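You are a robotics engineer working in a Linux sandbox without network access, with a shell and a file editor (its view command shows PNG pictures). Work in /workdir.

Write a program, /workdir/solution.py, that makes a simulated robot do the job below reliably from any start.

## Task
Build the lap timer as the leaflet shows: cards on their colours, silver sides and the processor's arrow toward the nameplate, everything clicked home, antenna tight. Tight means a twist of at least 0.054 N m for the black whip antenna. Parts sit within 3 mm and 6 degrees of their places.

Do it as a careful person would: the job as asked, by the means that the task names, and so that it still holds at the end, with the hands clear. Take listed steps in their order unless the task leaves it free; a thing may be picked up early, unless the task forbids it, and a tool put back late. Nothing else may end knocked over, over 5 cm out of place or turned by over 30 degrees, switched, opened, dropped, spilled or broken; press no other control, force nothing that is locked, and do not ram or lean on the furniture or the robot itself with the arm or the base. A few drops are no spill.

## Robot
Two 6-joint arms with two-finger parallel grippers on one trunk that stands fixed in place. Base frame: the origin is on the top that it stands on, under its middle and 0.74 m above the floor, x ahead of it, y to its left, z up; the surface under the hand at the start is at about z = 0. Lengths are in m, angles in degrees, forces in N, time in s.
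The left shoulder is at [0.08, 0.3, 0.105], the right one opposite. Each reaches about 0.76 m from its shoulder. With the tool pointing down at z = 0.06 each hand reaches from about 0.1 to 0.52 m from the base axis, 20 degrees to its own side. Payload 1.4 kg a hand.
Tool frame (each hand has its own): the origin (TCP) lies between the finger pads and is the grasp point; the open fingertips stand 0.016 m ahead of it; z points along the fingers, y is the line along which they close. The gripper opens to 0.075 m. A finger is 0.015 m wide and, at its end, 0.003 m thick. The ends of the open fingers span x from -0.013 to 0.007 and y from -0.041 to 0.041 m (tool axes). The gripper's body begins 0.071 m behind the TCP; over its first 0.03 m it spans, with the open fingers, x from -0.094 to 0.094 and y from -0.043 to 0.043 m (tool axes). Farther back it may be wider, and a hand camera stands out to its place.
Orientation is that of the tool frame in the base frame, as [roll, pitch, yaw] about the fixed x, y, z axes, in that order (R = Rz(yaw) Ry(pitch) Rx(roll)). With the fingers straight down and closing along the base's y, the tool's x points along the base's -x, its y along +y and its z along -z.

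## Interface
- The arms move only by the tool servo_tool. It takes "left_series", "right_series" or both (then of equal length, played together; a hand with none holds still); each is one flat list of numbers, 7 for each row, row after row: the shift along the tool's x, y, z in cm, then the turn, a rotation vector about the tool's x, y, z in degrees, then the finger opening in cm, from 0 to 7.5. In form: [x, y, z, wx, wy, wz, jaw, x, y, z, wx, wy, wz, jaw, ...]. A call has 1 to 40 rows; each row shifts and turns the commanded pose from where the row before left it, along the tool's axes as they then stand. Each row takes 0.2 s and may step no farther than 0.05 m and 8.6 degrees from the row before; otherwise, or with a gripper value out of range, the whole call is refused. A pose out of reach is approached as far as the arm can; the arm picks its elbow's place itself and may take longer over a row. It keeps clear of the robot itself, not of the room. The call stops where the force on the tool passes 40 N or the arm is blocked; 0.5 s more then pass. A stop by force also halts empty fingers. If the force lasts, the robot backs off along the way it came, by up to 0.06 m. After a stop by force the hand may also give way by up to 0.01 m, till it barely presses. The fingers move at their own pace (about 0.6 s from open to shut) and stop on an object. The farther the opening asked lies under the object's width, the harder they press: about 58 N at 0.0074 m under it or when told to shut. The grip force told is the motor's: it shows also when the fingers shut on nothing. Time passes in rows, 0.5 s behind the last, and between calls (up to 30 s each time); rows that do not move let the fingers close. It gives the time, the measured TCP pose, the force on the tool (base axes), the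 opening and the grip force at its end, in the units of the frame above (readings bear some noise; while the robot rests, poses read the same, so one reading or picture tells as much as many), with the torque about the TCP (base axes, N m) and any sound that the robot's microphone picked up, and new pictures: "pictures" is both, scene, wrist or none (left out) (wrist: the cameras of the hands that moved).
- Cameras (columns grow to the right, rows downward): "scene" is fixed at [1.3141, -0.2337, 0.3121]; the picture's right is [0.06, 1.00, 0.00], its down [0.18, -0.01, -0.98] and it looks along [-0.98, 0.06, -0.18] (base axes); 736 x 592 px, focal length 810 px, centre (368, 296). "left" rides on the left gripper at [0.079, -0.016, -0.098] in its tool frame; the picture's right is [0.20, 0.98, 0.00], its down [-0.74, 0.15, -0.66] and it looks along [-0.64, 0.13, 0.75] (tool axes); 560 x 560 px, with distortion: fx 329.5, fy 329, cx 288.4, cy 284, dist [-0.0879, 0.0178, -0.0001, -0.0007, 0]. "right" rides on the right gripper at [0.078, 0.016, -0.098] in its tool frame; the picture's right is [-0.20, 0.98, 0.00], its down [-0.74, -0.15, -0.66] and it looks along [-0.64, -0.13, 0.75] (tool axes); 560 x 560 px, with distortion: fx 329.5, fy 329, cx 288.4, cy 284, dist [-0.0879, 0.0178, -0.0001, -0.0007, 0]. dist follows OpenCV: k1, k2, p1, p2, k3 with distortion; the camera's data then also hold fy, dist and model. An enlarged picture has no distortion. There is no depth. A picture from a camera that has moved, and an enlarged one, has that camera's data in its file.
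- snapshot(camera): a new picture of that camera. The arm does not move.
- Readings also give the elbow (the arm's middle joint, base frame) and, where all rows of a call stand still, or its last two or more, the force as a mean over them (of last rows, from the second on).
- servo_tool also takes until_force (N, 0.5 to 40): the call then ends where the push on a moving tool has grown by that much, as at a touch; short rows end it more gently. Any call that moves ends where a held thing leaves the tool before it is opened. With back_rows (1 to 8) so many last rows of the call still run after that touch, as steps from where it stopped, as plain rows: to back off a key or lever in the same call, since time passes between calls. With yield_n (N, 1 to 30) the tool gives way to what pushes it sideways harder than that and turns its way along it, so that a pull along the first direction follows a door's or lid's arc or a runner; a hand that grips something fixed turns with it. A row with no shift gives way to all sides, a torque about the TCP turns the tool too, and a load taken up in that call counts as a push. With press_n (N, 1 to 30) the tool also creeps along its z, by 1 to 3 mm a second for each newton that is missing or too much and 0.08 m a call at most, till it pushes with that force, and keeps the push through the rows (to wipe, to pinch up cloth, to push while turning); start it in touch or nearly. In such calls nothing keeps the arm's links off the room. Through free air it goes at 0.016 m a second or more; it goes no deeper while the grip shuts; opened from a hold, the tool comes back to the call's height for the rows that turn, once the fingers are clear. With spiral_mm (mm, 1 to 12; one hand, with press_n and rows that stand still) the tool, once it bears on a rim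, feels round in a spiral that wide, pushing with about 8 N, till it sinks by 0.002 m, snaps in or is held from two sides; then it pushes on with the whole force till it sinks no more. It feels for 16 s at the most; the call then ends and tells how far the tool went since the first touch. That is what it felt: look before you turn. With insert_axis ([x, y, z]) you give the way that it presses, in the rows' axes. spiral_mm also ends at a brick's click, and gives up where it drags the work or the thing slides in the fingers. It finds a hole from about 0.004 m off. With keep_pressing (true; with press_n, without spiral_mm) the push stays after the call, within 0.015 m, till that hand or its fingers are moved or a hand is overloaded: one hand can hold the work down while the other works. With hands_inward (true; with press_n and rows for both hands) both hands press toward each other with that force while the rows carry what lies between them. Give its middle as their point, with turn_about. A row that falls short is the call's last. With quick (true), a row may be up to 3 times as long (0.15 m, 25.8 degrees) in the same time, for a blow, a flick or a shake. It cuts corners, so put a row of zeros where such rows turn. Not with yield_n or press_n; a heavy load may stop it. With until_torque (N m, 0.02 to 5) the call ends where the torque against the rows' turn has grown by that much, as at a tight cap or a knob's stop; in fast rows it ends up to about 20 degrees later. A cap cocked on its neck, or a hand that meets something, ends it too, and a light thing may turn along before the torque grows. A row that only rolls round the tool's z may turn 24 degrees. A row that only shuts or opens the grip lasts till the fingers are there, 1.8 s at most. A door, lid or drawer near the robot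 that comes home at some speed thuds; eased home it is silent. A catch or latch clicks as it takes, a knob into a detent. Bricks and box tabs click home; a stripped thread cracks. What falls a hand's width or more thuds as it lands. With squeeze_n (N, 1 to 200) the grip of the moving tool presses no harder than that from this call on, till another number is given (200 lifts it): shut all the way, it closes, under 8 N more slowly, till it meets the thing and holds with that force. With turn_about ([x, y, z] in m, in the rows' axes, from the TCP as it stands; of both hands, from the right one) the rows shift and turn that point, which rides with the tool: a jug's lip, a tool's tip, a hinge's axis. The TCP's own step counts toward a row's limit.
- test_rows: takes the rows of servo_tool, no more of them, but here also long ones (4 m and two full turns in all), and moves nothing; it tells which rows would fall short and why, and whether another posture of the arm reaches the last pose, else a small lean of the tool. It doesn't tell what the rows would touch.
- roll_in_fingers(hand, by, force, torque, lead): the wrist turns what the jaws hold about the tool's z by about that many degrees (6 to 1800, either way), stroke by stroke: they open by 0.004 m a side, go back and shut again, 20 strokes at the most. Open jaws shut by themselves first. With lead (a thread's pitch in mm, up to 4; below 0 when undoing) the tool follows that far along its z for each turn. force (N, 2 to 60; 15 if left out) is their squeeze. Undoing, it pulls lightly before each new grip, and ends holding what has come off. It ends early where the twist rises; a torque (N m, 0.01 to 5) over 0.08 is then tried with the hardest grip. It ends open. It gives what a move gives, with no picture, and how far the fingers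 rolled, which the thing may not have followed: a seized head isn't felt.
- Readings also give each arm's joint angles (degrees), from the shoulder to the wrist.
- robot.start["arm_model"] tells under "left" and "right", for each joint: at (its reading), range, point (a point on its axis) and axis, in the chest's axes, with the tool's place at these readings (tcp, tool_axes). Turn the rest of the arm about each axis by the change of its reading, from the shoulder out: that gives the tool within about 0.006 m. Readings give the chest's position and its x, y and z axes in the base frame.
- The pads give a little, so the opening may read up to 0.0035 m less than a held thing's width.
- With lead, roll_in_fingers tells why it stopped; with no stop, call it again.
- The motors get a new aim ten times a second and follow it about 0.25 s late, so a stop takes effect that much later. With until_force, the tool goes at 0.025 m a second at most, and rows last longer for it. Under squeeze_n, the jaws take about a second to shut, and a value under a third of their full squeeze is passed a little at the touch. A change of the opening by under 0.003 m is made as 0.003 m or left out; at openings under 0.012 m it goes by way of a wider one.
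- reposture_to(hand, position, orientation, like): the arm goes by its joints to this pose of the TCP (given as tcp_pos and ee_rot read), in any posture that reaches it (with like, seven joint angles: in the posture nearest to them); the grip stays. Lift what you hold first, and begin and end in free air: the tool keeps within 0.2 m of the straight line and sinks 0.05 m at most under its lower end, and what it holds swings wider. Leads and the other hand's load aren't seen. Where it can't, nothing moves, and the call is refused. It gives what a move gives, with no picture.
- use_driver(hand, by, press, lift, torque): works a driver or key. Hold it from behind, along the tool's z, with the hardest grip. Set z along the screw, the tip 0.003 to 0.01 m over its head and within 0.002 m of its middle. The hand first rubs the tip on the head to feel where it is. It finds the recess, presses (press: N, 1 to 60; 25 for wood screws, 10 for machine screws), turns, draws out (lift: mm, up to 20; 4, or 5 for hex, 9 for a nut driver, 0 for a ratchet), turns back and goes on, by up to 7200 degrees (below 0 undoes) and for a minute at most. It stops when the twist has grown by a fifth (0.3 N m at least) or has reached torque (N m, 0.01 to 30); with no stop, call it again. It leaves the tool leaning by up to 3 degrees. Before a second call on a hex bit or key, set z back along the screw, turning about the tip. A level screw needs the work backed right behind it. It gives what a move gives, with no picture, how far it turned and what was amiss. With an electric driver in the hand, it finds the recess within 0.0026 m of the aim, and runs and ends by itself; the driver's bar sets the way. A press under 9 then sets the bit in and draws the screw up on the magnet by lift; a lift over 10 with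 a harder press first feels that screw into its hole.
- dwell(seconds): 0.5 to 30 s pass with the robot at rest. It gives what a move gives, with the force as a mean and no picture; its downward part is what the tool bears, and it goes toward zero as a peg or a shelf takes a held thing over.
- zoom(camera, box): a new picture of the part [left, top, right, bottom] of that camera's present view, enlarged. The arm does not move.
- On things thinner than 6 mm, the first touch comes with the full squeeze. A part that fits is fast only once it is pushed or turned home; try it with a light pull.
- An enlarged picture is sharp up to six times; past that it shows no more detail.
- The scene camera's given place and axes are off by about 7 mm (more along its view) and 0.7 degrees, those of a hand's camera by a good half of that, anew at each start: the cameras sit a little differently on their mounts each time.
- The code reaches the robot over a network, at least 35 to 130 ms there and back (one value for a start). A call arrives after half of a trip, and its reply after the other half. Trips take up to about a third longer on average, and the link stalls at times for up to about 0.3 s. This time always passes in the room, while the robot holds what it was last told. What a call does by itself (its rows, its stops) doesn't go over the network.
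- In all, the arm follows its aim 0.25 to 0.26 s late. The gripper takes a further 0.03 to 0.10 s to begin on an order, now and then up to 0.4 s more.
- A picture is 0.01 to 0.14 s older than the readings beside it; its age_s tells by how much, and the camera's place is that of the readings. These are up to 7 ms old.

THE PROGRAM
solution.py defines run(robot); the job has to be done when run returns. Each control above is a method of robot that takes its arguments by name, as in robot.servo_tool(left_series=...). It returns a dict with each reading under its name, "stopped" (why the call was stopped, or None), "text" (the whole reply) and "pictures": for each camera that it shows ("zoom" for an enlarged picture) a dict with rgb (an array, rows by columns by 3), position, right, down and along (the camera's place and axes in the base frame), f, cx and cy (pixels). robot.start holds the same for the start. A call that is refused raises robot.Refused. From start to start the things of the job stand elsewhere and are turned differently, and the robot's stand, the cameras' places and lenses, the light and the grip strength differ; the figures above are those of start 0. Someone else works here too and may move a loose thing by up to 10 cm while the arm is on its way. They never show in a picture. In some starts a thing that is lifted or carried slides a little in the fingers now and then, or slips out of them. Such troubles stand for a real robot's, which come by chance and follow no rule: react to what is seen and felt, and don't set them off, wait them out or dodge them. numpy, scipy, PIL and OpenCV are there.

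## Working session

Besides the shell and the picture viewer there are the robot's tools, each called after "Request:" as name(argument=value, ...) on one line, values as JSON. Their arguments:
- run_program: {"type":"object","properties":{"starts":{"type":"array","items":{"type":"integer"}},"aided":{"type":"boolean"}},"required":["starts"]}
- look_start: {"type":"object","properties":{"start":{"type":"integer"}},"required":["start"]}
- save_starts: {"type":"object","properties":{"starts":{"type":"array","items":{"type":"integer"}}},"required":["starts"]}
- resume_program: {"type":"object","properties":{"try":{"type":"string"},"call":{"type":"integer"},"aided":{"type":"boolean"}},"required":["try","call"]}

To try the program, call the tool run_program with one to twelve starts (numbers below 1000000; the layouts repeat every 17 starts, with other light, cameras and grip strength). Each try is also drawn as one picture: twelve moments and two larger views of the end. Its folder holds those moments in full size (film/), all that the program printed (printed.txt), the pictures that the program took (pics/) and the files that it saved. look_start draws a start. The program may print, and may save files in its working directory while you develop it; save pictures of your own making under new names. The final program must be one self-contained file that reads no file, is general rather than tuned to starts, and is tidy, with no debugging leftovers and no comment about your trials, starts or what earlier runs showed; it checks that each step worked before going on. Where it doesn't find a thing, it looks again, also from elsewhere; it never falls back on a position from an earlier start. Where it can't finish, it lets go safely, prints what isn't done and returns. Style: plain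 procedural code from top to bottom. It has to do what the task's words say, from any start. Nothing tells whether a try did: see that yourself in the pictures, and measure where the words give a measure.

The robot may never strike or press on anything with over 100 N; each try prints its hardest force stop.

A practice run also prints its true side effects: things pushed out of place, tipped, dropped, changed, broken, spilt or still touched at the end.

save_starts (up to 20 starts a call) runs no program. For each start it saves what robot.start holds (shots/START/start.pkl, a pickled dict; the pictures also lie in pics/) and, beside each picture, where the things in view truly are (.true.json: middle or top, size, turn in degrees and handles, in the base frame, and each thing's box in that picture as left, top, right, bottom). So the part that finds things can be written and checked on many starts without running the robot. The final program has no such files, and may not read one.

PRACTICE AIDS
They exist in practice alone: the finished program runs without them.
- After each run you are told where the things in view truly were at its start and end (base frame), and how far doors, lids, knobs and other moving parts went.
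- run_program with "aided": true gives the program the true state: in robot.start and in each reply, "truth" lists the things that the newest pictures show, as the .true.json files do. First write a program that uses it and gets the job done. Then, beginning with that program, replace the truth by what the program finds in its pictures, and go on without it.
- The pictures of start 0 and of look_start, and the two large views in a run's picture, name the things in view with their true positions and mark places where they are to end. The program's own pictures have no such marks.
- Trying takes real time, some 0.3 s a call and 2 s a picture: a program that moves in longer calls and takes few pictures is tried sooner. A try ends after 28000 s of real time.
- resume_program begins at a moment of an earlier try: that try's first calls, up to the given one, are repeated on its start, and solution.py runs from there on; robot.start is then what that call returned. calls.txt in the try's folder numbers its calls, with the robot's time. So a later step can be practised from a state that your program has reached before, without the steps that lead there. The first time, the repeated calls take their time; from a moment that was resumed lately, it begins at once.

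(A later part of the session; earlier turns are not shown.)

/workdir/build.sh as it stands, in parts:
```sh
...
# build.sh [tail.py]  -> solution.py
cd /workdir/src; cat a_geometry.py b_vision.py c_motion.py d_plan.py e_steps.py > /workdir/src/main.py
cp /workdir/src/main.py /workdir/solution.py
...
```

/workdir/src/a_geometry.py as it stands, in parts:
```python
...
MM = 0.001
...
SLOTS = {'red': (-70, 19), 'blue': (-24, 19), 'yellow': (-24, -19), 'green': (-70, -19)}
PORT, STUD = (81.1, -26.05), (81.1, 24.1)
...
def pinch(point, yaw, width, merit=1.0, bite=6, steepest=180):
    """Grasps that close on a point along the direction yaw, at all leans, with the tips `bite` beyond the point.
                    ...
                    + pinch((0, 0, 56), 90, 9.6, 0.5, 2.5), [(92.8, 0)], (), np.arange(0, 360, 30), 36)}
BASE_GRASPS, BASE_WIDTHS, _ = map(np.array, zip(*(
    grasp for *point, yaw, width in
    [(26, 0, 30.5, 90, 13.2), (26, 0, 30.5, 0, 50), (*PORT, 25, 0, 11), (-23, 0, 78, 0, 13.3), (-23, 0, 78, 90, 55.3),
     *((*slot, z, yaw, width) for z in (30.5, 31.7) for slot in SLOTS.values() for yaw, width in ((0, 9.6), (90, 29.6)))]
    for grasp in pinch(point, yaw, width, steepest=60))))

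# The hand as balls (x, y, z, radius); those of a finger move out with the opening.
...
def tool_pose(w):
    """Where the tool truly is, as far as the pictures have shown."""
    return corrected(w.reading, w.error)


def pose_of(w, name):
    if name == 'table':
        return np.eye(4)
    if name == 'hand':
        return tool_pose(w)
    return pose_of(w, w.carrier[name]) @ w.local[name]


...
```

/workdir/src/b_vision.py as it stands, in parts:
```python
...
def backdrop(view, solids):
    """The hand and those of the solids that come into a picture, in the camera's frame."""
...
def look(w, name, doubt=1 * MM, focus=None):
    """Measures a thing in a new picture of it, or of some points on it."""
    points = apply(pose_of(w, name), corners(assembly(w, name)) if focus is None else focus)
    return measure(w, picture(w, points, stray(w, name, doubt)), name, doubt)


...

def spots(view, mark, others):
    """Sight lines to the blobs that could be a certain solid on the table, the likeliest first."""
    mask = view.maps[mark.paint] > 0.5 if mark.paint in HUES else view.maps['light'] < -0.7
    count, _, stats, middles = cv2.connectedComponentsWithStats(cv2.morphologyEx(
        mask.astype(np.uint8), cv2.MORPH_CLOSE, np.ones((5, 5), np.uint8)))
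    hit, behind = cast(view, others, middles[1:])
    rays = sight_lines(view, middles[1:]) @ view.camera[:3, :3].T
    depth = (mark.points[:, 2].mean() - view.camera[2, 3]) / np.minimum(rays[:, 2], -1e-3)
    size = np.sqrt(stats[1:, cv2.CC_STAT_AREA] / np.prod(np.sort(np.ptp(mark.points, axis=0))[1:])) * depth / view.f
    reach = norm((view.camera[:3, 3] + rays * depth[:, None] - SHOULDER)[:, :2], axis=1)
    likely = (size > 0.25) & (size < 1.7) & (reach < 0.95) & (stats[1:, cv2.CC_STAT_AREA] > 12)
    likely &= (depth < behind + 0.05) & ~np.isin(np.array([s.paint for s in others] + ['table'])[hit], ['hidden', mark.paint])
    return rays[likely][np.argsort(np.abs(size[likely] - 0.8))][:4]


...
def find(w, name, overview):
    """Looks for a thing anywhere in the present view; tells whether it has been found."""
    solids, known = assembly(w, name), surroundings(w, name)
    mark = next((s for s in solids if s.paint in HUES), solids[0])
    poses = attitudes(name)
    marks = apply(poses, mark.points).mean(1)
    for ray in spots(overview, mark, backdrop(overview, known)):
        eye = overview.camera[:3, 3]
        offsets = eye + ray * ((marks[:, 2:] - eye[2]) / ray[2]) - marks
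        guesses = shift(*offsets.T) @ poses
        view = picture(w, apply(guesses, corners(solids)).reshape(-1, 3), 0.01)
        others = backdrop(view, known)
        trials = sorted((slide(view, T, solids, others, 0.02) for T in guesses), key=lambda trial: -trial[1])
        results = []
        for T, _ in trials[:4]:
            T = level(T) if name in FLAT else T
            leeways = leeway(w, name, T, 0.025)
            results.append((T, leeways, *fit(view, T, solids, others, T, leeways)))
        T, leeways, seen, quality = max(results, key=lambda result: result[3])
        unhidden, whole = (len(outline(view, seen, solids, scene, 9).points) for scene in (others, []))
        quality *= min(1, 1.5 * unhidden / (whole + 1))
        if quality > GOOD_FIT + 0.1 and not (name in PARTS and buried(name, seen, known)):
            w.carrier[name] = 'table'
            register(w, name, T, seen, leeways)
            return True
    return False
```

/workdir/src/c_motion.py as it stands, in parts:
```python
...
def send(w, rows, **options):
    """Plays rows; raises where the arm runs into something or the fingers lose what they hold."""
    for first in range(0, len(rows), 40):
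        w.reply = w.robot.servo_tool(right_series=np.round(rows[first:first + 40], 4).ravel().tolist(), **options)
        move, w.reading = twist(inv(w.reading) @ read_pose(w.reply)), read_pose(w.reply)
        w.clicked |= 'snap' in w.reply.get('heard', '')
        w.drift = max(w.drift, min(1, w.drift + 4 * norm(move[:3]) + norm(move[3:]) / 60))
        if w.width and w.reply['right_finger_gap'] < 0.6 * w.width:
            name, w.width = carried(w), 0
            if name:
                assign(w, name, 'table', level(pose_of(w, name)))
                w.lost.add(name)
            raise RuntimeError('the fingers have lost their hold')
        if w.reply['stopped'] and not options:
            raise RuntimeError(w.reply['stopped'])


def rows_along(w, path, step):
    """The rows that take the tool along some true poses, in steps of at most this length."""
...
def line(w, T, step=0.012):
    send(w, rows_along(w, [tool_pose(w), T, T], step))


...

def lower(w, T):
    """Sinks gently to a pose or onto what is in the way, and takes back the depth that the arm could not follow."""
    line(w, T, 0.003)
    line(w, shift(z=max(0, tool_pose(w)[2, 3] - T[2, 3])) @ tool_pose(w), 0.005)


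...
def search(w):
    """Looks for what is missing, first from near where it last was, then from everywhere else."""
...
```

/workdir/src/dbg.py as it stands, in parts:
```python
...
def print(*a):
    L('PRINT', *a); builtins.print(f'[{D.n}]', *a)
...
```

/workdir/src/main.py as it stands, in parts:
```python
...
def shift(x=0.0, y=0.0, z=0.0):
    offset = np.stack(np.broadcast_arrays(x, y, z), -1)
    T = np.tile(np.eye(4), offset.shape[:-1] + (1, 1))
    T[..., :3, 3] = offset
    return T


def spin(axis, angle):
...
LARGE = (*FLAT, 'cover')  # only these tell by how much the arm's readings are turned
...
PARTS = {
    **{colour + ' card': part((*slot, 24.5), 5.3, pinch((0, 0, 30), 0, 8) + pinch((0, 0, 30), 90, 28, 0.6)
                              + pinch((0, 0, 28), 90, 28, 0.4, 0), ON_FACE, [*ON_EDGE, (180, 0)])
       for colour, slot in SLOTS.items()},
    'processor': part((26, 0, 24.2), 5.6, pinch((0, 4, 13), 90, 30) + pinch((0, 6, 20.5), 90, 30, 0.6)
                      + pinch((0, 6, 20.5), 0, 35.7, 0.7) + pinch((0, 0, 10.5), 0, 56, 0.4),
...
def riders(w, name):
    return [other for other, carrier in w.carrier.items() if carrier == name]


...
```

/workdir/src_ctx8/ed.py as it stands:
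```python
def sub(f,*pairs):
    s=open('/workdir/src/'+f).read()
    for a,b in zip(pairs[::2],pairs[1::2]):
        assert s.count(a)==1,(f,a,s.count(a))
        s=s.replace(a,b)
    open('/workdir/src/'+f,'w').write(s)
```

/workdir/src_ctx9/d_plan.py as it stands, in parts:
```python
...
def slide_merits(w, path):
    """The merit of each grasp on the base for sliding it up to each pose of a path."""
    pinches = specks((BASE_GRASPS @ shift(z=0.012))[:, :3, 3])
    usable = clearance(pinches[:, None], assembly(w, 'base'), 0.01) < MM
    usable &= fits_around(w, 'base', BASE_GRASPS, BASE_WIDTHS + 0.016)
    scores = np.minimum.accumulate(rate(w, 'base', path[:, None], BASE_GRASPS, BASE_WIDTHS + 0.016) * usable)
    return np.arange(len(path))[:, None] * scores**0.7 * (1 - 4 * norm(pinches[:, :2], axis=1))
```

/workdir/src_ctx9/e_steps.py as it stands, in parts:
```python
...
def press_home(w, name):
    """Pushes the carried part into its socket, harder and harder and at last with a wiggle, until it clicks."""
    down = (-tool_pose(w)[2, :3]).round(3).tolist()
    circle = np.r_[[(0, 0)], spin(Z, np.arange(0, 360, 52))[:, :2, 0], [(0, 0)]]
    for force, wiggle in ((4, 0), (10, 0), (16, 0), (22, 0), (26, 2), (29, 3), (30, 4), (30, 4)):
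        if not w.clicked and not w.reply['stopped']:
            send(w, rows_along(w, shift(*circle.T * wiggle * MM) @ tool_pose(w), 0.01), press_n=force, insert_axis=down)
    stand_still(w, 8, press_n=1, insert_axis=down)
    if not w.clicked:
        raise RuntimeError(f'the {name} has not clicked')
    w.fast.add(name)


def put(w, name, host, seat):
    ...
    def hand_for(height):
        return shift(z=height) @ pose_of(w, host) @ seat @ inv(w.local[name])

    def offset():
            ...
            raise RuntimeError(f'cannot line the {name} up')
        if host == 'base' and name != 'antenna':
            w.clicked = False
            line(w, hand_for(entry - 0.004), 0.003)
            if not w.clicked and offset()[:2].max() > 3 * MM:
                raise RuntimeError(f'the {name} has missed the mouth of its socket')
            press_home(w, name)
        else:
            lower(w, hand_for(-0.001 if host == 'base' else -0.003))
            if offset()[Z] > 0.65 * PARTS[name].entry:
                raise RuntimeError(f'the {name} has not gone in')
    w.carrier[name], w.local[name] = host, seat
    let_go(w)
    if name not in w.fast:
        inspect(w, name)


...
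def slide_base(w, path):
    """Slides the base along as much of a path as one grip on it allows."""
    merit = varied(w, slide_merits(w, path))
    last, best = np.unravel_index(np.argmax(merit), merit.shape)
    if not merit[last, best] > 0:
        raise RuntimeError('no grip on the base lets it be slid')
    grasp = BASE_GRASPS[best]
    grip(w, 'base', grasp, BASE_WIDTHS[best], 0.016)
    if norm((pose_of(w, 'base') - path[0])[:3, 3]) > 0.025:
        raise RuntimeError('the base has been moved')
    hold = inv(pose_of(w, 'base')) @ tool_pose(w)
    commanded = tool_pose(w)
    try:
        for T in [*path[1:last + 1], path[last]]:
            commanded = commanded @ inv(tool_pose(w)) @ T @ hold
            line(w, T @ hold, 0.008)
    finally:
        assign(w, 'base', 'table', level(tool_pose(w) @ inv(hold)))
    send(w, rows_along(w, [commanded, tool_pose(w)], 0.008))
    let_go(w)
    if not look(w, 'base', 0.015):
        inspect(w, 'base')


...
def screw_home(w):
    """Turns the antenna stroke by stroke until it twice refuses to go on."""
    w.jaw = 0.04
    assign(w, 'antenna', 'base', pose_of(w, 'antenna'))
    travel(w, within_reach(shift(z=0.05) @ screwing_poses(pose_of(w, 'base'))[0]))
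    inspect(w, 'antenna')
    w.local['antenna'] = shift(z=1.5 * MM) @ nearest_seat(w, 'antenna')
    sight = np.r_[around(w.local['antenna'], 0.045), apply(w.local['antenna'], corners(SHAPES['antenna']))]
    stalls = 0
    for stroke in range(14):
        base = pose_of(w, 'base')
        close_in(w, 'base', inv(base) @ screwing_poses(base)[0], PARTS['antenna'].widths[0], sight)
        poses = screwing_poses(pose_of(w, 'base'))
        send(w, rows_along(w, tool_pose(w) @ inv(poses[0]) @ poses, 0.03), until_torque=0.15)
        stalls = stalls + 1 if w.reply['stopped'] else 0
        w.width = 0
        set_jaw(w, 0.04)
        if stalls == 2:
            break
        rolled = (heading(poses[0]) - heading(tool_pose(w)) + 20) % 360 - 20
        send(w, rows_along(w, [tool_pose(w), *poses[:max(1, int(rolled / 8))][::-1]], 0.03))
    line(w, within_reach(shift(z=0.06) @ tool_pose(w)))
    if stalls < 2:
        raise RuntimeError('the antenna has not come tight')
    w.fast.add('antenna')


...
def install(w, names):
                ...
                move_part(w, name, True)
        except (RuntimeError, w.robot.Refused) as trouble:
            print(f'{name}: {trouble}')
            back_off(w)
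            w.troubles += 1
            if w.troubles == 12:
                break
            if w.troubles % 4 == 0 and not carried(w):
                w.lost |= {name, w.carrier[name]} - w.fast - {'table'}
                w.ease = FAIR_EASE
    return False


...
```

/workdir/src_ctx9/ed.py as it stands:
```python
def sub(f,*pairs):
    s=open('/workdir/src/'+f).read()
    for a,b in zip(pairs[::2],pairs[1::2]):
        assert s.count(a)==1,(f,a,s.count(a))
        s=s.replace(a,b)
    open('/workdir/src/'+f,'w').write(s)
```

```bash
cd /workdir/src; PYTHONPATH=. python3 - <<'E'
from ed import sub
sub('c_motion.py',"< 0.6 * w.width","< 0.35 * w.width")
sub('a_geometry.py','''BASE_GRASPS, BASE_WIDTHS, _ = map(np.array, zip(*(
    grasp for *point, yaw, width in
    [(26, 0, 30.5, 90, 13.2), (26, 0, 30.5, 0, 50), (*PORT, 25, 0, 11), (-23, 0, 78, 0, 13.3), (-23, 0, 78, 90, 55.3),
     *((*slot, z, yaw, width) for z in (30.5, 31.7) for slot in SLOTS.values() for yaw, width in ((0, 9.6), (90, 29.6)))]
    for grasp in pinch(point, yaw, width, steepest=60))))
''','''BASE_GRASPS, BASE_WIDTHS, BASE_MERITS = map(np.array, zip(*(
    grasp for *point, yaw, width, merit in
    [(26, 0, 30.5, 90, 13.2, 1), (26, 0, 30.5, 0, 50, 0.8), (*PORT, 25, 0, 11, 1), (-23, 0, 78, 0, 13.3, 1),
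     (-23, 0, 78, 90, 55.3, 0.8),
     *((*slot, z, *way) for z in (30.5, 31.7) for slot in SLOTS.values() for way in ((0, 9.6, 1), (90, 29.6, 0.5)))]
    for grasp in pinch(point, yaw, width, merit, steepest=60))))
''')
sub('d_plan.py',"scores**0.7 * (1 - 4","scores**0.7 * BASE_MERITS * (1 - 4")
sub('e_steps.py','''    hold = inv(pose_of(w, 'base')) @ tool_pose(w)
    commanded = tool_pose(w)
''','''    hold, gap, commanded = inv(pose_of(w, 'base')) @ tool_pose(w), w.reply['right_finger_gap'], tool_pose(w)
''','''            line(w, T @ hold, 0.008)
''','''            line(w, T @ hold, 0.008)
            if w.reply['right_finger_gap'] > gap + 0.6 * MM:  # the base is twisting out of the fingers
                break
''')
E
cd ..; ./lg.sh 035_start73 440 572 'look base d1 ' | cut -c1-150 | grep -v "^>" | awk 'NR<22 || /PRINT|until/ || NR>82'
```

```text
#440 t500 5r [-0.3 0.8 10.6 0 0 -0.2] j0 -> (394,-209,88 h-131 s177) g8.5 F[-0.2 0.9 -0.2] Mz0.06 sl19 
#441 t501 2r [-0.1 -0.2 -3 0 0 0 ] j0 -> (394,-209,89 h-131 s177) g8.5 F[-1.7 0.2 -1.3] Mz0.00 sl19 
#442 look antenna d2 dr0.15 q 0.71 0.71 0.66 0.70 OK [0.8 -0.2 -0.2 -0.1 -0.9 0 ] | inbase est [80.2 24.3 74.5] true [82 24 75] yaw -0.1/90.0 tilt 1.0
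#443 t503 1r [0 0 0 0 0 0] j22 -> (394,-209,89 h-131 s177) g22.5 F[-0.9 0.3 -0.3] Mz0.03 sl19 
#444 t504 4r [-0.4 -1 -18 0 0 0 ] j22 -> (394,-209,106 h-131 s177) g22.5 F[-0.9 0 -0.5] Mz0.04 sl15 
#445 t506 4r [-0.5 -1.3 -24 0 0 0 ] j22 -> (393,-209,132 h-131 s177) g22.5 F[-1.7 0 -1.3] Mz0.03 sl9 
#446 look base d5 dr0.34 q 0.77 OK [0.4 -0.4 -0.1 -0.1 -0.2 0.4] | err [-1.9 -0.8 -0.1] yaw 2.5 tilt 0.0/0
#447 look antenna d2 dr0.15 q 0.72 0.72 OK [0.2 0 1.2 -0.3 -0.6 0 ] | inbase est [80.6 24.3 73.4] true [81.3 24.7 75 ] yaw 0.0/90.0 tilt 0.7/0
#448 t508 3r [5.8 0.7 -73.8 6.7 -11.1 0.4] j40 -> (379,-214,204 h-130 s165) g39.6 F[6.6 2.7 4.4] Mz0.06 sl9 
#449 t510 10r [-3.4 -6.2 -9.3 0.3 -1.1 -63.7] j40 -> (382,-212,214 h-68 s164) g39.6 F[2.4 0.1 1.5] Mz-0.03 sl11 
#450 t511 3r [-3.6 1.3 73.4 -13 -0.3 -0.8] j40 -> (393,-204,144 h-67 s176) g39.6 F[-3.9 -2.2 -2.1] Mz0.00 sl11 
#451 t512 2r [1.8 -0.4 2.3 -0.9 0 0.2] j40 -> (393,-206,139 h-67 s177) g39.6 F[-4.6 -2.1 -3 ] Mz-0.01 sl11 
#452 look base d5 dr1.00 q 0.81 OK [1.4 0 0.4 -0.1 0.3 0.1] | err [-1.5 -0.1 -0.1] yaw 2.5 tilt 0.0/0
#453 look antenna d2 dr0.15 q 0.76 OK [0 -0.2 0.8 0.5 -0.2 0 ] | inbase est [80.4 23.9 74 ] true [81.3 24.7 75 ] yaw 0.1/90.0 tilt 0.8/0
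#454 t515 7r [-1.4 0 47.5 0.2 0 0 ] j40 -> (397,-204,95 h-67 s176) g39.6 F[0.2 1.2 0.2] Mz0.00 sl21 
#456 t517 2r [-0.1 1.7 3.6 0.1 0.4 0.1] j40 -> (395,-206,89 h-67 s176) g39.6 F[4.9 2.5 1.9] Mz0.01 sl22 
#458 t518 2r [-0.7 -1.1 -3.2 0.4 0.2 0.1] j40 -> (396,-204,91 h-67 s176) g39.6 F[6.7 1.9 2.6] Mz0.13 sl22 
#460 t520 1r [0 0 0 0 0 0] j0 -> (395,-205,92 h-67 s176) g8.5 F[7.2 3.2 2.1] Mz0.04 sl22 
#461 t527 24r [4.9 -1.7 4.8 0.6 0.6 192 ] j0 {'until_torque': 0.15} -> (391,-209,86 h102 s177) g8.5 F[0.5 0.2 -2.3] Mz0.03 sl21 
#462 t528 1r [0 0 0 0 0 0] j40 -> (391,-209,86 h102 s177) g40.5 F[-0.1 -1.3 0.6] Mz0.07 sl21 
#463 t533 24r [-2.6 5.6 -6 -1.2 -1.3 -191.4] j40 -> (399,-204,92 h-68 s175) g40.5 F[-3.2 -2.8 -0.6] Mz0.01 sl23 
#471 t545 24r [3.3 -2.4 4.7 0.5 0.6 192 ] j0 {'until_torque': 0.15} -> (394,-205,87 h102 s177) g8.5 F[3 -0.9 1.9] Mz0.08 sl21 
#479 t562 24r [-5.4 -4.5 5 0.5 0.6 192 ] j0 {'until_torque': 0.15} -> (402,-201,89 h99 s177) g8.5 F[1.2 1.1 1.3] Mz0.09 sl20 
#491 t581 24r [-17.9 -7 5.3 0.5 0.6 192 ] j0 {'until_torque': 0.15} -> (418,-193,87 h93 s178) g8.5 F[-6.4 0.7 -0.3] Mz0.10 sl20 
#503 t602 24r [-24.8 -10.6 5.6 0.6 0.6 192 ] j0 {'until_torque': 0.15} -> (436,-184,88 h91 s178) g8.3 F[2.7 2.4 2.5] Mz0.10 sl18 
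#521 t628 24r [-30.3 -14.3 6.2 0.5 0.6 192 ] j0 {'until_torque': 0.15} -> (460,-178,89 h89 s177) g8.3 F[2.1 2.3 0.2] Mz0.07 sl16 
#537 t655 24r [-37.8 -17.8 6.5 0.5 0.6 192 ] j0 {'until_torque': 0.15} -> (494,-185,91 h84 s176) g8.3 F[10.3 5 1.5] Mz0.10 sl13 
#549 t673 24r [-44.8 -20.9 6.2 0.6 0.5 192 ] j0 {'until_torque': 0.15} -> (509,-158,90 h-116 s172) g8.7 F[-3.9 -1.6 0.1] Mz-0.02 sl5 
#558 t683 2r [-3 -3.8 2.4 -0.3 0.2 -1.1] j40 -> (503,-156,96 h-86 s175) g39.8 F[-3.1 -2.4 -2.6] Mz-0.02 sl4 
#560 t684 2r [3 -0.9 6.2 -1.1 0.9 -0.4] j40 -> (501,-159,88 h-86 s177) g39.8 F[3.2 2.6 0.5] Mz0.01 sl4 
PRINT antenna: something keeps the fingers from the base
#561 t685 1r [0 0 0 0 0 0] j40 -> (501,-159,88 h-86 s177) g39.8 F[-0.8 -0.3 -1.2] Mz-0.01 sl4 
#562 t686 4r [0.9 -0.8 -18 0 0 0 ] j40 -> (501,-159,88 h-86 s177) g39.8 F[-1.2 -1.2 -0.9] Mz0.03 sl4 
#563 t687 4r [1.1 -1 -24 0 0 0 ] j40 -> (501,-159,89 h-86 s176) g39.8 F[2.1 1.2 0.2] Mz0.00 sl4 
slide 14 (352,-290,0 h45 s0) (392,-310,0 h150 s0)
#564 t690 2r [1.9 -2.4 -45.8 5.7 -1.8 0.3] j71 -> (498,-161,138 h-86 s171) g71.8 F[2.3 1.1 -1.3] Mz0.02 sl3 
#565 t696 26r [21.6 -13.1 -191.7 30.6 -27.3 163 ] j71 -> (364,-233,325 h90 s121) g71.8 F[0.7 0 2 ] Mz0.04 sl18 
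#566 t698 8r [121.8 6.1 135.2 14.2 3.4 -15.4] j71 -> (443,-207,170 h110 s131) g71.8 F[-2.8 -1.8 0.2] Mz-0.06 sl31 
#567 t699 3r [2.2 -10.2 6.3 0.5 0.3 -0.5] j71 -> (439,-213,157 h111 s131) g71.8 F[0.3 0.7 0.5] Mz-0.01 sl33 
#568 look base d5 dr1.00 q 0.13 0.14 0.18 0.12 0.14 0.13 0.18 FAIL [0 0 0 0 0 0] | err [-83.1 -66.7 -0.1] yaw 21.0 tilt 0.0/0
#569 look base d15 dr1.00 q 0.15 0.13 0.21 0.27 0.17 0.27 0.14 FAIL [0 0 0 0 0 0] | err [-83.1 -66.7 -0.1] yaw 21.0 tilt 0.0/0
PRINT antenna: the base is not where it was
#570 t703 1r [0 0 0 0 0 0] j72 -> (439,-213,157 h111 s131) g71.8 F[0.8 0.6 -0.7] Mz-0.03 sl33 
#571 t705 4r [8.4 4.6 -18.6 -0.3 0.1 0 ] j72 -> (430,-197,164 h111 s132) g71.8 F[-0.4 0.5 -0.3] Mz-0.01 sl28 
#572 t706 3r [-2.6 5.4 -20.3 -0.2 0.1 0 ] j72 -> (424,-185,181 h111 s132) g71.8 F[-1.2 -2.4 -1.8] Mz0.01 sl21 
```

```bash
cd /workdir/runs; python3 - <<'E'
import re,glob,numpy as np
for f in sorted(glob.glob('03[45]_*/log.txt')):
    L=open(f).read().split('\n'); out=[]; last=None
    for l in L:
        m=re.search(r'look base.*err (\[.*?\]) yaw (\S+)',l)
        if m: last=m[2]
        m=re.search(r"\[(.*?)\] j0 \{'until_torque.*?-> \((\d+),(-?\d+),(\d+)",l)
        if m:
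            v=np.array(m[1].split(),float); out.append((float(last),int(m[2]),int(m[3]),np.hypot(*v[:2]),v[5]))
    if out:
        o=np.array(out); print(f[2:-8],'yaw',o[:,0].round(),'move',(o[-1,1:3]-o[0,1:3]),'tr',o[[0,-3],3].round())
E
```

```text
4_start60 yaw [-0. -0. -0. -0. -1. -1. -1. -1.  0.] move [ 1. -1.] tr [2. 1.]
4_start61 yaw [1. 1. 1. 1. 1. 1. 1. 0. 0.] move [3. 3.] tr [2. 3.]
4_start62 yaw [-0. -0. -0. -0. -0. -0. -0. -0. -0.] move [0. 1.] tr [2. 3.]
4_start66 yaw [-1. -2. -2. -2. -2. -2. -2. -3. -2.] move [-3.  5.] tr [0. 2.]
4_start69 yaw [ 1.  1.  0.  0. -0. -0. -0. -0. -0.] move [0. 1.] tr [3. 3.]
4_start75 yaw [-2. -2. -2. -2. -2. -2. -2. -2. -3.] move [-4.  2.] tr [3. 3.]
4_start76 yaw [-1. -1. -1. -1. -2. -2. -2. -2. -2.] move [-2.  2.] tr [1. 2.]
4_start77 yaw [-0. -0. -0. -0. -0. -0. -0. -0. -0.] move [0. 3.] tr [1. 1.]
4_start78 yaw [1. 1. 1. 1. 0. 0. 0. 0. 0.] move [3. 1.] tr [3. 4.]
4_start81 yaw [0. 0. 0. 0. 0. 0. 0. 0. 2.] move [1. 4.] tr [3. 3.]
4_start83 yaw [ 1.  1.  1. -0. -0. -0. -0. -0. -0.] move [-4.  7.] tr [3. 2.]
5_start115 yaw [1. 1. 0. 0. 0. 0. 0. 0. 0.] move [2. 3.] tr [3. 4.]
5_start68 yaw [-1. -1. -1. -1. -1. -1. -1. -1. -2.] move [-2.  0.] tr [2. 1.]
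5_start70 yaw [ 0.  0.  0.  0. -0. -0. -0. -0. -0.] move [7. 0.] tr [4. 7.]
5_start72 yaw [2. 2. 2. 2. 2. 2. 2. 2. 2.] move [ 4. -4.] tr [4. 4.]
5_start73 yaw [ 3.  2.  6. 10. 14. 16. 19. 23.  3.  3.  3.] move [ 12. -20.] tr [5. 5.]
5_start74 yaw [ 1.  1.  1. -0. -0. -0. -0. -0. -1.] move [-2.  5.] tr [1. 4.]
5_start79 yaw [ 0.  0.  0.  0.  0.  0. -0. -0. -0.] move [0. 0.] tr [2. 3.]
5_start84 yaw [ 2.  2.  1.  1.  1. -0. -0. -0. -0.] move [2. 4.] tr [3. 7.]
5_start93 yaw [-1. -1. -1. -1. -1. -1. -1. -1. -1.] move [-3.  1.] tr [3. 2.]
5_start98 yaw [1. 1. 2. 3. 3. 4. 4. 4. 6.] move [-6. 20.] tr [3. 8.]
```

```bash
cd /workdir/src; PYTHONPATH=. python3 - <<'E'
from ed import sub
sub('e_steps.py','''    stalls = 0
''','''    stalls, error = 0, w.error
''','''[::-1]], 0.03))
''','''[::-1]], 0.03))
        w.error, w.drift = error, 0.15  # the arm stands as before, so what looks changed now is the base's place
        look(w, 'base', 5 * MM, sight)
''')
E
cd ..; ./lg.sh 035_start70 500 530 'look base' | cut -c1-190 | grep -v "^>"; ./lg.sh 035_start74 448 470 'look base' | cut -c1-190 | grep -v "^>"
```

```text
#500 t573 2r [-1.9 -0.5 -0.1 -0.2 0.1 0.1] j0 -> (402,-355,97 h78 s179) g8.4 F[1.5 -0.4 0 ] Mz-0.04 sl17 
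#501 look antenna d2 dr0.15 q 0.69 0.70 0.66 0.69 OK [0 0 0 0 0 0] | inbase est [81.3 23.7 83.5] true [83.1 22.3 83 ] yaw 0.0/90.0 tilt 0.3/2
#502 t575 2r [0.1 0.4 0.6 -0.2 0.1 0 ] j0 -> (401,-355,96 h78 s179) g8.4 F[1.1 -0.4 -0.1] Mz0.02 sl18 
#503 look antenna d2 dr0.15 q 0.70 0.70 0.64 0.69 OK [0.2 -0.4 0.1 -0.3 0 0 ] | inbase est [81.4 23.1 83.2] true [83.1 22.3 83 ] yaw 0.1/90.0 tilt 0.2/2
#504 t576 2r [0.2 1 0.3 0.1 0.1 0.1] j0 -> (401,-355,96 h78 s178) g8.4 F[0.2 -0.1 -0.4] Mz-0.05 sl18 
#505 look antenna d2 dr0.15 q 0.70 0.70 0.62 0.66 OK [0 0 0 0 0 0] | inbase est [81.2 23.1 83.5] true [82.1 22 83 ] yaw -0.0/90.0 tilt 0.2/2
#506 t578 2r [0.2 1 0.5 0.1 -0.2 0 ] j0 -> (401,-356,97 h78 s178) g8.4 F[1 0.6 -0.1] Mz0.00 sl18 
#507 look antenna d2 dr0.15 q 0.69 0.69 0.64 0.69 OK [0 0 0 0 0 0] | inbase est [82 23.5 83.6] true [83.1 22.3 83 ] yaw -0.1/90.0 tilt 0.3/2
#508 t580 6r [0.6 0.6 12.1 0.2 -0.1 0 ] j0 -> (403,-356,93 h78 s178) g8.4 F[1.9 -1.4 5 ] Mz0.01 sl19 
#509 t581 3r [0.2 0.2 -8.9 0 0 0 ] j0 -> (402,-355,94 h78 s178) g8.4 F[-3 1.2 -1.6] Mz0.03 sl18 
#510 look antenna d2 dr0.15 q 0.73 0.72 0.61 0.72 OK [0 0 0 0 0 0] | inbase est [82 24.5 81.5] true [83.9 23.5 81 ] yaw 0.2/90.0 tilt 0.3/2
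PRINT antenna: the antenna has not gone in
#511 t584 5r [0.5 0.3 -20 0 0 0 ] j0 -> (403,-354,114 h79 s178) g8.4 F[-1.1 -0.3 -0.6] Mz0.01 sl14 
grasp [-0.1 0.2 66.6] lean 0 z[-0.1 0.1 -10 ] w10 -> base (81,24,20 h0 s0)
#512 t585 2r [0.3 -1.2 -28.6 0 -0.2 0.1] j0 -> (402,-354,142 h79 s178) g8.4 F[-2.7 0 -1.5] Mz-0.03 sl7 
#513 t586 2r [-0.4 -0.7 -0.7 0 -0.2 0.1] j0 -> (402,-355,142 h78 s179) g8.4 F[-1 -0.5 -1 ] Mz0.02 sl7 
#515 look antenna d2 dr0.15 q 0.57 0.57 0.56 0.59 0.59 0.37 0.21 0.15 0.25 0.11 0.16 OK [0 0 0 0 0 0] | inbase est [82.2 24.2 128.4] true [83.9 23.5 128 ] yaw -0.4/90.0 tilt 0.2/2
#516 t588 4r [0.7 -0.3 20.9 -0.2 0 -0.4] j0 -> (401,-354,122 h78 s179) g8.4 F[1.9 -0.2 0.1] Mz0.00 sl11 
#517 look antenna d2 dr0.15 q 0.67 0.67 0.61 0.68 OK [0 0 0 0 0 0] | inbase est [82 23.5 108.8] true [84.1 22.5 108 ] yaw -0.0/90.0 tilt 0.5/2
#518 t590 4r [0.5 0.4 18.8 -0.5 0.1 0 ] j0 -> (402,-355,103 h78 s178) g8.4 F[1.2 -0.6 0.3] Mz0.03 sl16 
#519 look antenna d2 dr0.15 q 0.71 0.71 0.66 0.67 OK [0 0 0 0 0 0] | inbase est [82.1 24.5 90.5] true [83.9 23.5 90 ] yaw 0.0/90.0 tilt 0.4/2
#520 t591 2r [0.9 -0.4 5.5 0.4 0.2 0 ] j0 -> (402,-354,99 h78 s179) g8.4 F[2.1 -1.7 1 ] Mz0.01 sl17 
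#521 look antenna d2 dr0.15 q 0.71 0.71 0.61 0.66 OK [0 0 0 0 0 0] | inbase est [81.6 24 85.8] true [82.9 23.2 85 ] yaw 0.1/90.0 tilt 0.4/2
#522 t593 2r [0.4 0.2 1.9 0.4 0.2 0.1] j0 -> (402,-354,97 h79 s179) g8.4 F[-1.3 0.6 -0.8] Mz0.02 sl17 
#523 look antenna d2 dr0.15 q 0.72 0.72 0.66 0.67 OK [0 0 0 0 0 0] | inbase est [81 23.8 83.9] true [81.9 23 83 ] yaw 0.1/90.0 tilt 0.2/2
#524 t595 6r [-0.4 0.1 12.4 -0.2 0 0.1] j0 -> (403,-353,89 h78 s178) g8.4 F[6 -1.9 6.3] Mz0.03 sl19 
#525 t596 2r [0.1 0 -4.1 0 0 0 ] j0 -> (402,-354,89 h78 s178) g8.4 F[-1.2 0.9 -0.7] Mz0.01 sl19 
#526 look antenna d2 dr0.15 q 0.68 0.66 0.59 0.71 OK [1.5 -0.2 0.1 -0.1 -1 0 ] | inbase est [80 24.4 76 ] true [81.9 23 75 ] yaw 0.3/91.0 tilt 0.9/0
#527 t597 1r [0 0 0 0 0 0] j22 -> (402,-354,89 h78 s178) g22.4 F[-0.6 0 0.1] Mz0.03 sl19 
#528 t599 4r [0.3 0.1 -18 0 0 0 ] j22 -> (403,-353,102 h78 s178) g22.4 F[-2.2 0.5 -1.3] Mz0.02 sl16 
#529 t600 3r [0.5 0.1 -24 0 0 0 ] j22 -> (402,-353,126 h79 s178) g22.4 F[-1 1 -1.3] Mz-0.01 sl10 
#448 t543 2r [-1.1 1.2 -1.9 0 -0.3 0.1] j0 -> (373,-151,94 h-123 s178) g8.4 F[2.6 0.7 0.7] Mz0.04 sl11 
#449 look antenna d2 dr0.15 q 0.75 0.74 0.69 0.75 OK [0 0 0 0 0 0] | inbase est [80.4 24.3 81.7] true [81.5 23.1 81 ] yaw -0.4/89.0 tilt 0.1/2
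#450 t545 2r [-0.6 -0.2 -1.4 0 -0.1 -0.4] j0 -> (373,-150,95 h-123 s178) g8.4 F[-0.6 -1.2 -1.1] Mz0.00 sl11 
#451 look antenna d2 dr0.15 q 0.74 0.72 0.71 0.71 OK [0 0 0 0 0 0] | inbase est [81.1 24.8 81.9] true [82.4 23.7 82 ] yaw 0.0/90.0 tilt 0.1/1
#452 t547 5r [-0.3 -0.8 10.3 0 -0.1 0 ] j0 -> (375,-149,92 h-123 s179) g8.4 F[1.7 0.9 3.7] Mz-0.01 sl13 
#453 t548 3r [0.1 0 -7.9 0 0 0 ] j0 -> (375,-150,95 h-123 s179) g8.4 F[-2.8 -1.8 -1.1] Mz-0.01 sl12 
#454 look antenna d2 dr0.15 q 0.75 0.75 0.70 0.75 OK [0 0 0 0 0 0] | inbase est [83.8 23.7 82.8] true [85.2 23.1 83 ] yaw 0.0/90.0 tilt 0.9/1
PRINT antenna: the antenna has not gone in
#455 t550 5r [0.4 0 -20 0 0 0 ] j0 -> (376,-149,116 h-123 s179) g8.4 F[-2.6 -1.4 -0.4] Mz0.00 sl7 
grasp [1 0.3 66 ] lean 0 z[0 0 -10] w10 -> base (81,24,20 h0 s0)
#456 t552 2r [4.7 1.2 -26.3 0.4 -0.7 0.1] j0 -> (375,-149,140 h-123 s179) g8.4 F[7.9 3.8 2.9] Mz0.05 sl2 
#457 t553 2r [3.2 0.4 -2.6 0.1 -0.3 0.1] j0 -> (372,-153,142 h-123 s179) g8.4 F[0.9 1.9 0.2] Mz-0.03 sl2 
#459 look antenna d2 dr0.15 q 0.79 0.78 0.76 0.76 OK [0 0 0 0 0 0] | inbase est [79.9 25.4 128.5] true [81.8 24.5 129 ] yaw -0.2/90.0 tilt 1.2/1
#460 t555 4r [-1.8 -1.5 21 -0.6 1.1 -0.2] j0 -> (373,-154,125 h-123 s179) g8.4 F[-0.3 0.3 1 ] Mz-0.03 sl5 
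#461 look antenna d2 dr0.15 q 0.77 0.77 0.76 0.76 OK [0 0 0 0 0 0] | inbase est [78.8 24.2 112.6] true [80.2 23.4 112 ] yaw 0.1/90.0 tilt 0.5/1
#462 t556 4r [-3 -0.4 22.5 -0.2 0.5 0.1] j0 -> (372,-152,102 h-123 s178) g8.4 F[0.1 0.3 0 ] Mz-0.01 sl10 
#463 look antenna d2 dr0.15 q 0.76 0.74 0.72 0.74 OK [0 0 0 0 0 0] | inbase est [79.3 24.3 89.3] true [80.7 22.6 89 ] yaw -0.1/90.0 tilt 0.2/1
#464 t558 2r [-2 -0.3 4.3 -0.2 0 -0.1] j0 -> (373,-152,96 h-123 s178) g8.4 F[6.5 3.5 1.9] Mz-0.02 sl10 
#465 look antenna d2 dr0.15 q 0.71 0.69 0.70 0.72 OK [0 0 0 0 0 0] | inbase est [80 24.1 83.7] true [81.5 23.1 83 ] yaw -0.0/90.0 tilt 0.6/2
#466 t560 2r [-0.9 0.1 -0.4 0.3 -0.6 0 ] j0 -> (374,-151,94 h-123 s178) g8.4 F[2 2 0.4] Mz-0.07 sl11 
#467 look antenna d2 dr0.15 q 0.72 0.73 0.70 0.74 OK [0 0 0 0 0 0] | inbase est [81.1 24 81.6] true [82.9 22.9 81 ] yaw -0.1/89.0 tilt 0.3/2
#468 t562 5r [-0.3 0 10.1 0.2 -0.2 -0.1] j0 -> (373,-151,88 h-123 s178) g8.4 F[2.5 1.1 1.8] Mz-0.02 sl13 
#469 t563 2r [0.1 0 -3.4 0 0 0 ] j0 -> (373,-151,88 h-123 s178) g8.4 F[1.1 0 -0.9] Mz0.00 sl13 
#470 look antenna d2 dr0.15 q 0.70 0.70 0.66 0.72 OK [1.2 -0.3 0.3 -0.1 -0.8 0 ] | inbase est [79.9 24.3 75.6] true [81 24 75] yaw 0.2/89.0 tilt 0.7/0
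```

```bash
cd /workdir/src; PYTHONPATH=. python3 - <<'E'
from ed import sub
sub('c_motion.py','''def lower(w, T):
    """Sinks gently to a pose or onto what is in the way, and takes back the depth that the arm could not follow."""
    line(w, T, 0.003)
''','''def wiggle(w, radius, **options):
    """Leads the tool once round a level circle."""
    circle = np.r_[[(0, 0)], spin(Z, np.arange(0, 360, 52))[:, :2, 0], [(0, 0)]]
    send(w, rows_along(w, shift(*circle.T * radius) @ tool_pose(w), 0.01), **options)


def lower(w, T, radius=0.0):
    """Sinks gently to a pose or onto what is in the way, and takes back the depth that the arm could not follow."""
    line(w, T, 0.003)
    if radius:
        wiggle(w, radius)
''')
sub('e_steps.py','''    circle = np.r_[[(0, 0)], spin(Z, np.arange(0, 360, 52))[:, :2, 0], [(0, 0)]]
    for force, wiggle in''','''    for force, radius in''','''            send(w, rows_along(w, shift(*circle.T * wiggle * MM) @ tool_pose(w), 0.01), press_n=force, insert_axis=down)
''','''            wiggle(w, radius * MM, press_n=force, insert_axis=down)
''','''            lower(w, hand_for(-0.001 if host == 'base' else -0.003))
            if offset()[Z] > 0.65 * PARTS[name].entry:
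                raise RuntimeError(f'the {name} has not gone in')
''','''            for radius in (0, 3 * MM):
                lower(w, hand_for(-0.001 if host == 'base' else -0.003), radius)
                if offset()[Z] < 0.65 * PARTS[name].entry:
                    break
            else:
                raise RuntimeError(f'the {name} has not gone in')
''','''                w.lost |= {name, w.carrier[name]} - w.fast - {'table'}
''','''                w.lost |= {name, w.carrier[name]} & set(riders(w, 'table'))
''')
sub('b_vision.py','def spots(view, mark, others):','def spots(view, mark, others, farthest):','(reach < 0.95)','(reach < farthest)',
'backdrop(overview, known)):','backdrop(overview, known), 0.95 if name in LARGE else 0.75):')
E
../build.sh dbg.py; (OMP_NUM_THREADS=1 timeout 500 python3 t_plan.py q 0 1 2 3 4 5 6 7 > /tmp/p1.txt 2>&1 &  OMP_NUM_THREADS=1 timeout 500 python3 t_plan.py q 8 9 10 11 12 13 15 16 > /tmp/p2.txt 2>&1; wait); cat /tmp/p1.txt /tmp/p2.txt | grep -o "^[0-9]* left.*\|!![^;]*\|slide [0-9]*" | tr '\n' ' ' | sed 's/ \([0-9]* left\)/\n\1/g'
```

```text
1706 /workdir/solution.py
0 left [] 6s calls 249 rows 1331 pics 93 slack (3.8, 'grip base') slide 16
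1 left [] 4s calls 258 rows 1590 pics 102 slack (3.1, 'grip processor') slide 10
2 left [] 4s calls 264 rows 1622 pics 99 slack (3.6, 'grip base') slide 20
3 left [] 27s calls 221 rows 1271 pics 87 slack (6.0, 'put antenna') slide 4
4 left [] 8s calls 270 rows 1403 pics 103 slack (3.7, 'put antenna') slide 22 slide 13
5 left [] 11s calls 255 rows 1357 pics 96 slack (3.5, 'put antenna') slide 17
6 left [] 5s calls 261 rows 1528 pics 102 slack (3.5, 'grip base') slide 11
7 left [] 5s calls 256 rows 1432 pics 93 slack (4.5, 'put antenna') slide 22
8 left [] 17s calls 274 rows 1450 pics 99 slack (4.1, 'put antenna') !!red card: no way to move the cover !!red card: no way to move the cover slide 22
9 left [] 7s calls 265 rows 1627 pics 102 slack (4.1, 'grip cover') slide 18
10 left [] 13s calls 283 rows 1413 pics 99 slack (3.1, 'put antenna') slide 35
11 left [] 2s calls 204 rows 1089 pics 83 slack (6.5, 'put antenna')
12 left [] 4s calls 255 rows 1600 pics 99 slack (3.4, 'grip antenna') slide 10
13 left [] 7s calls 273 rows 1359 pics 97 slack (3.2, 'put antenna') slide 29 slide 18
15 left [] 6s calls 270 rows 1471 pics 105 slack (4.6, 'put antenna') slide 9
16 left [] 4s calls 255 rows 1426 pics 99 slack (3.5, 'put antenna') slide 12 
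```

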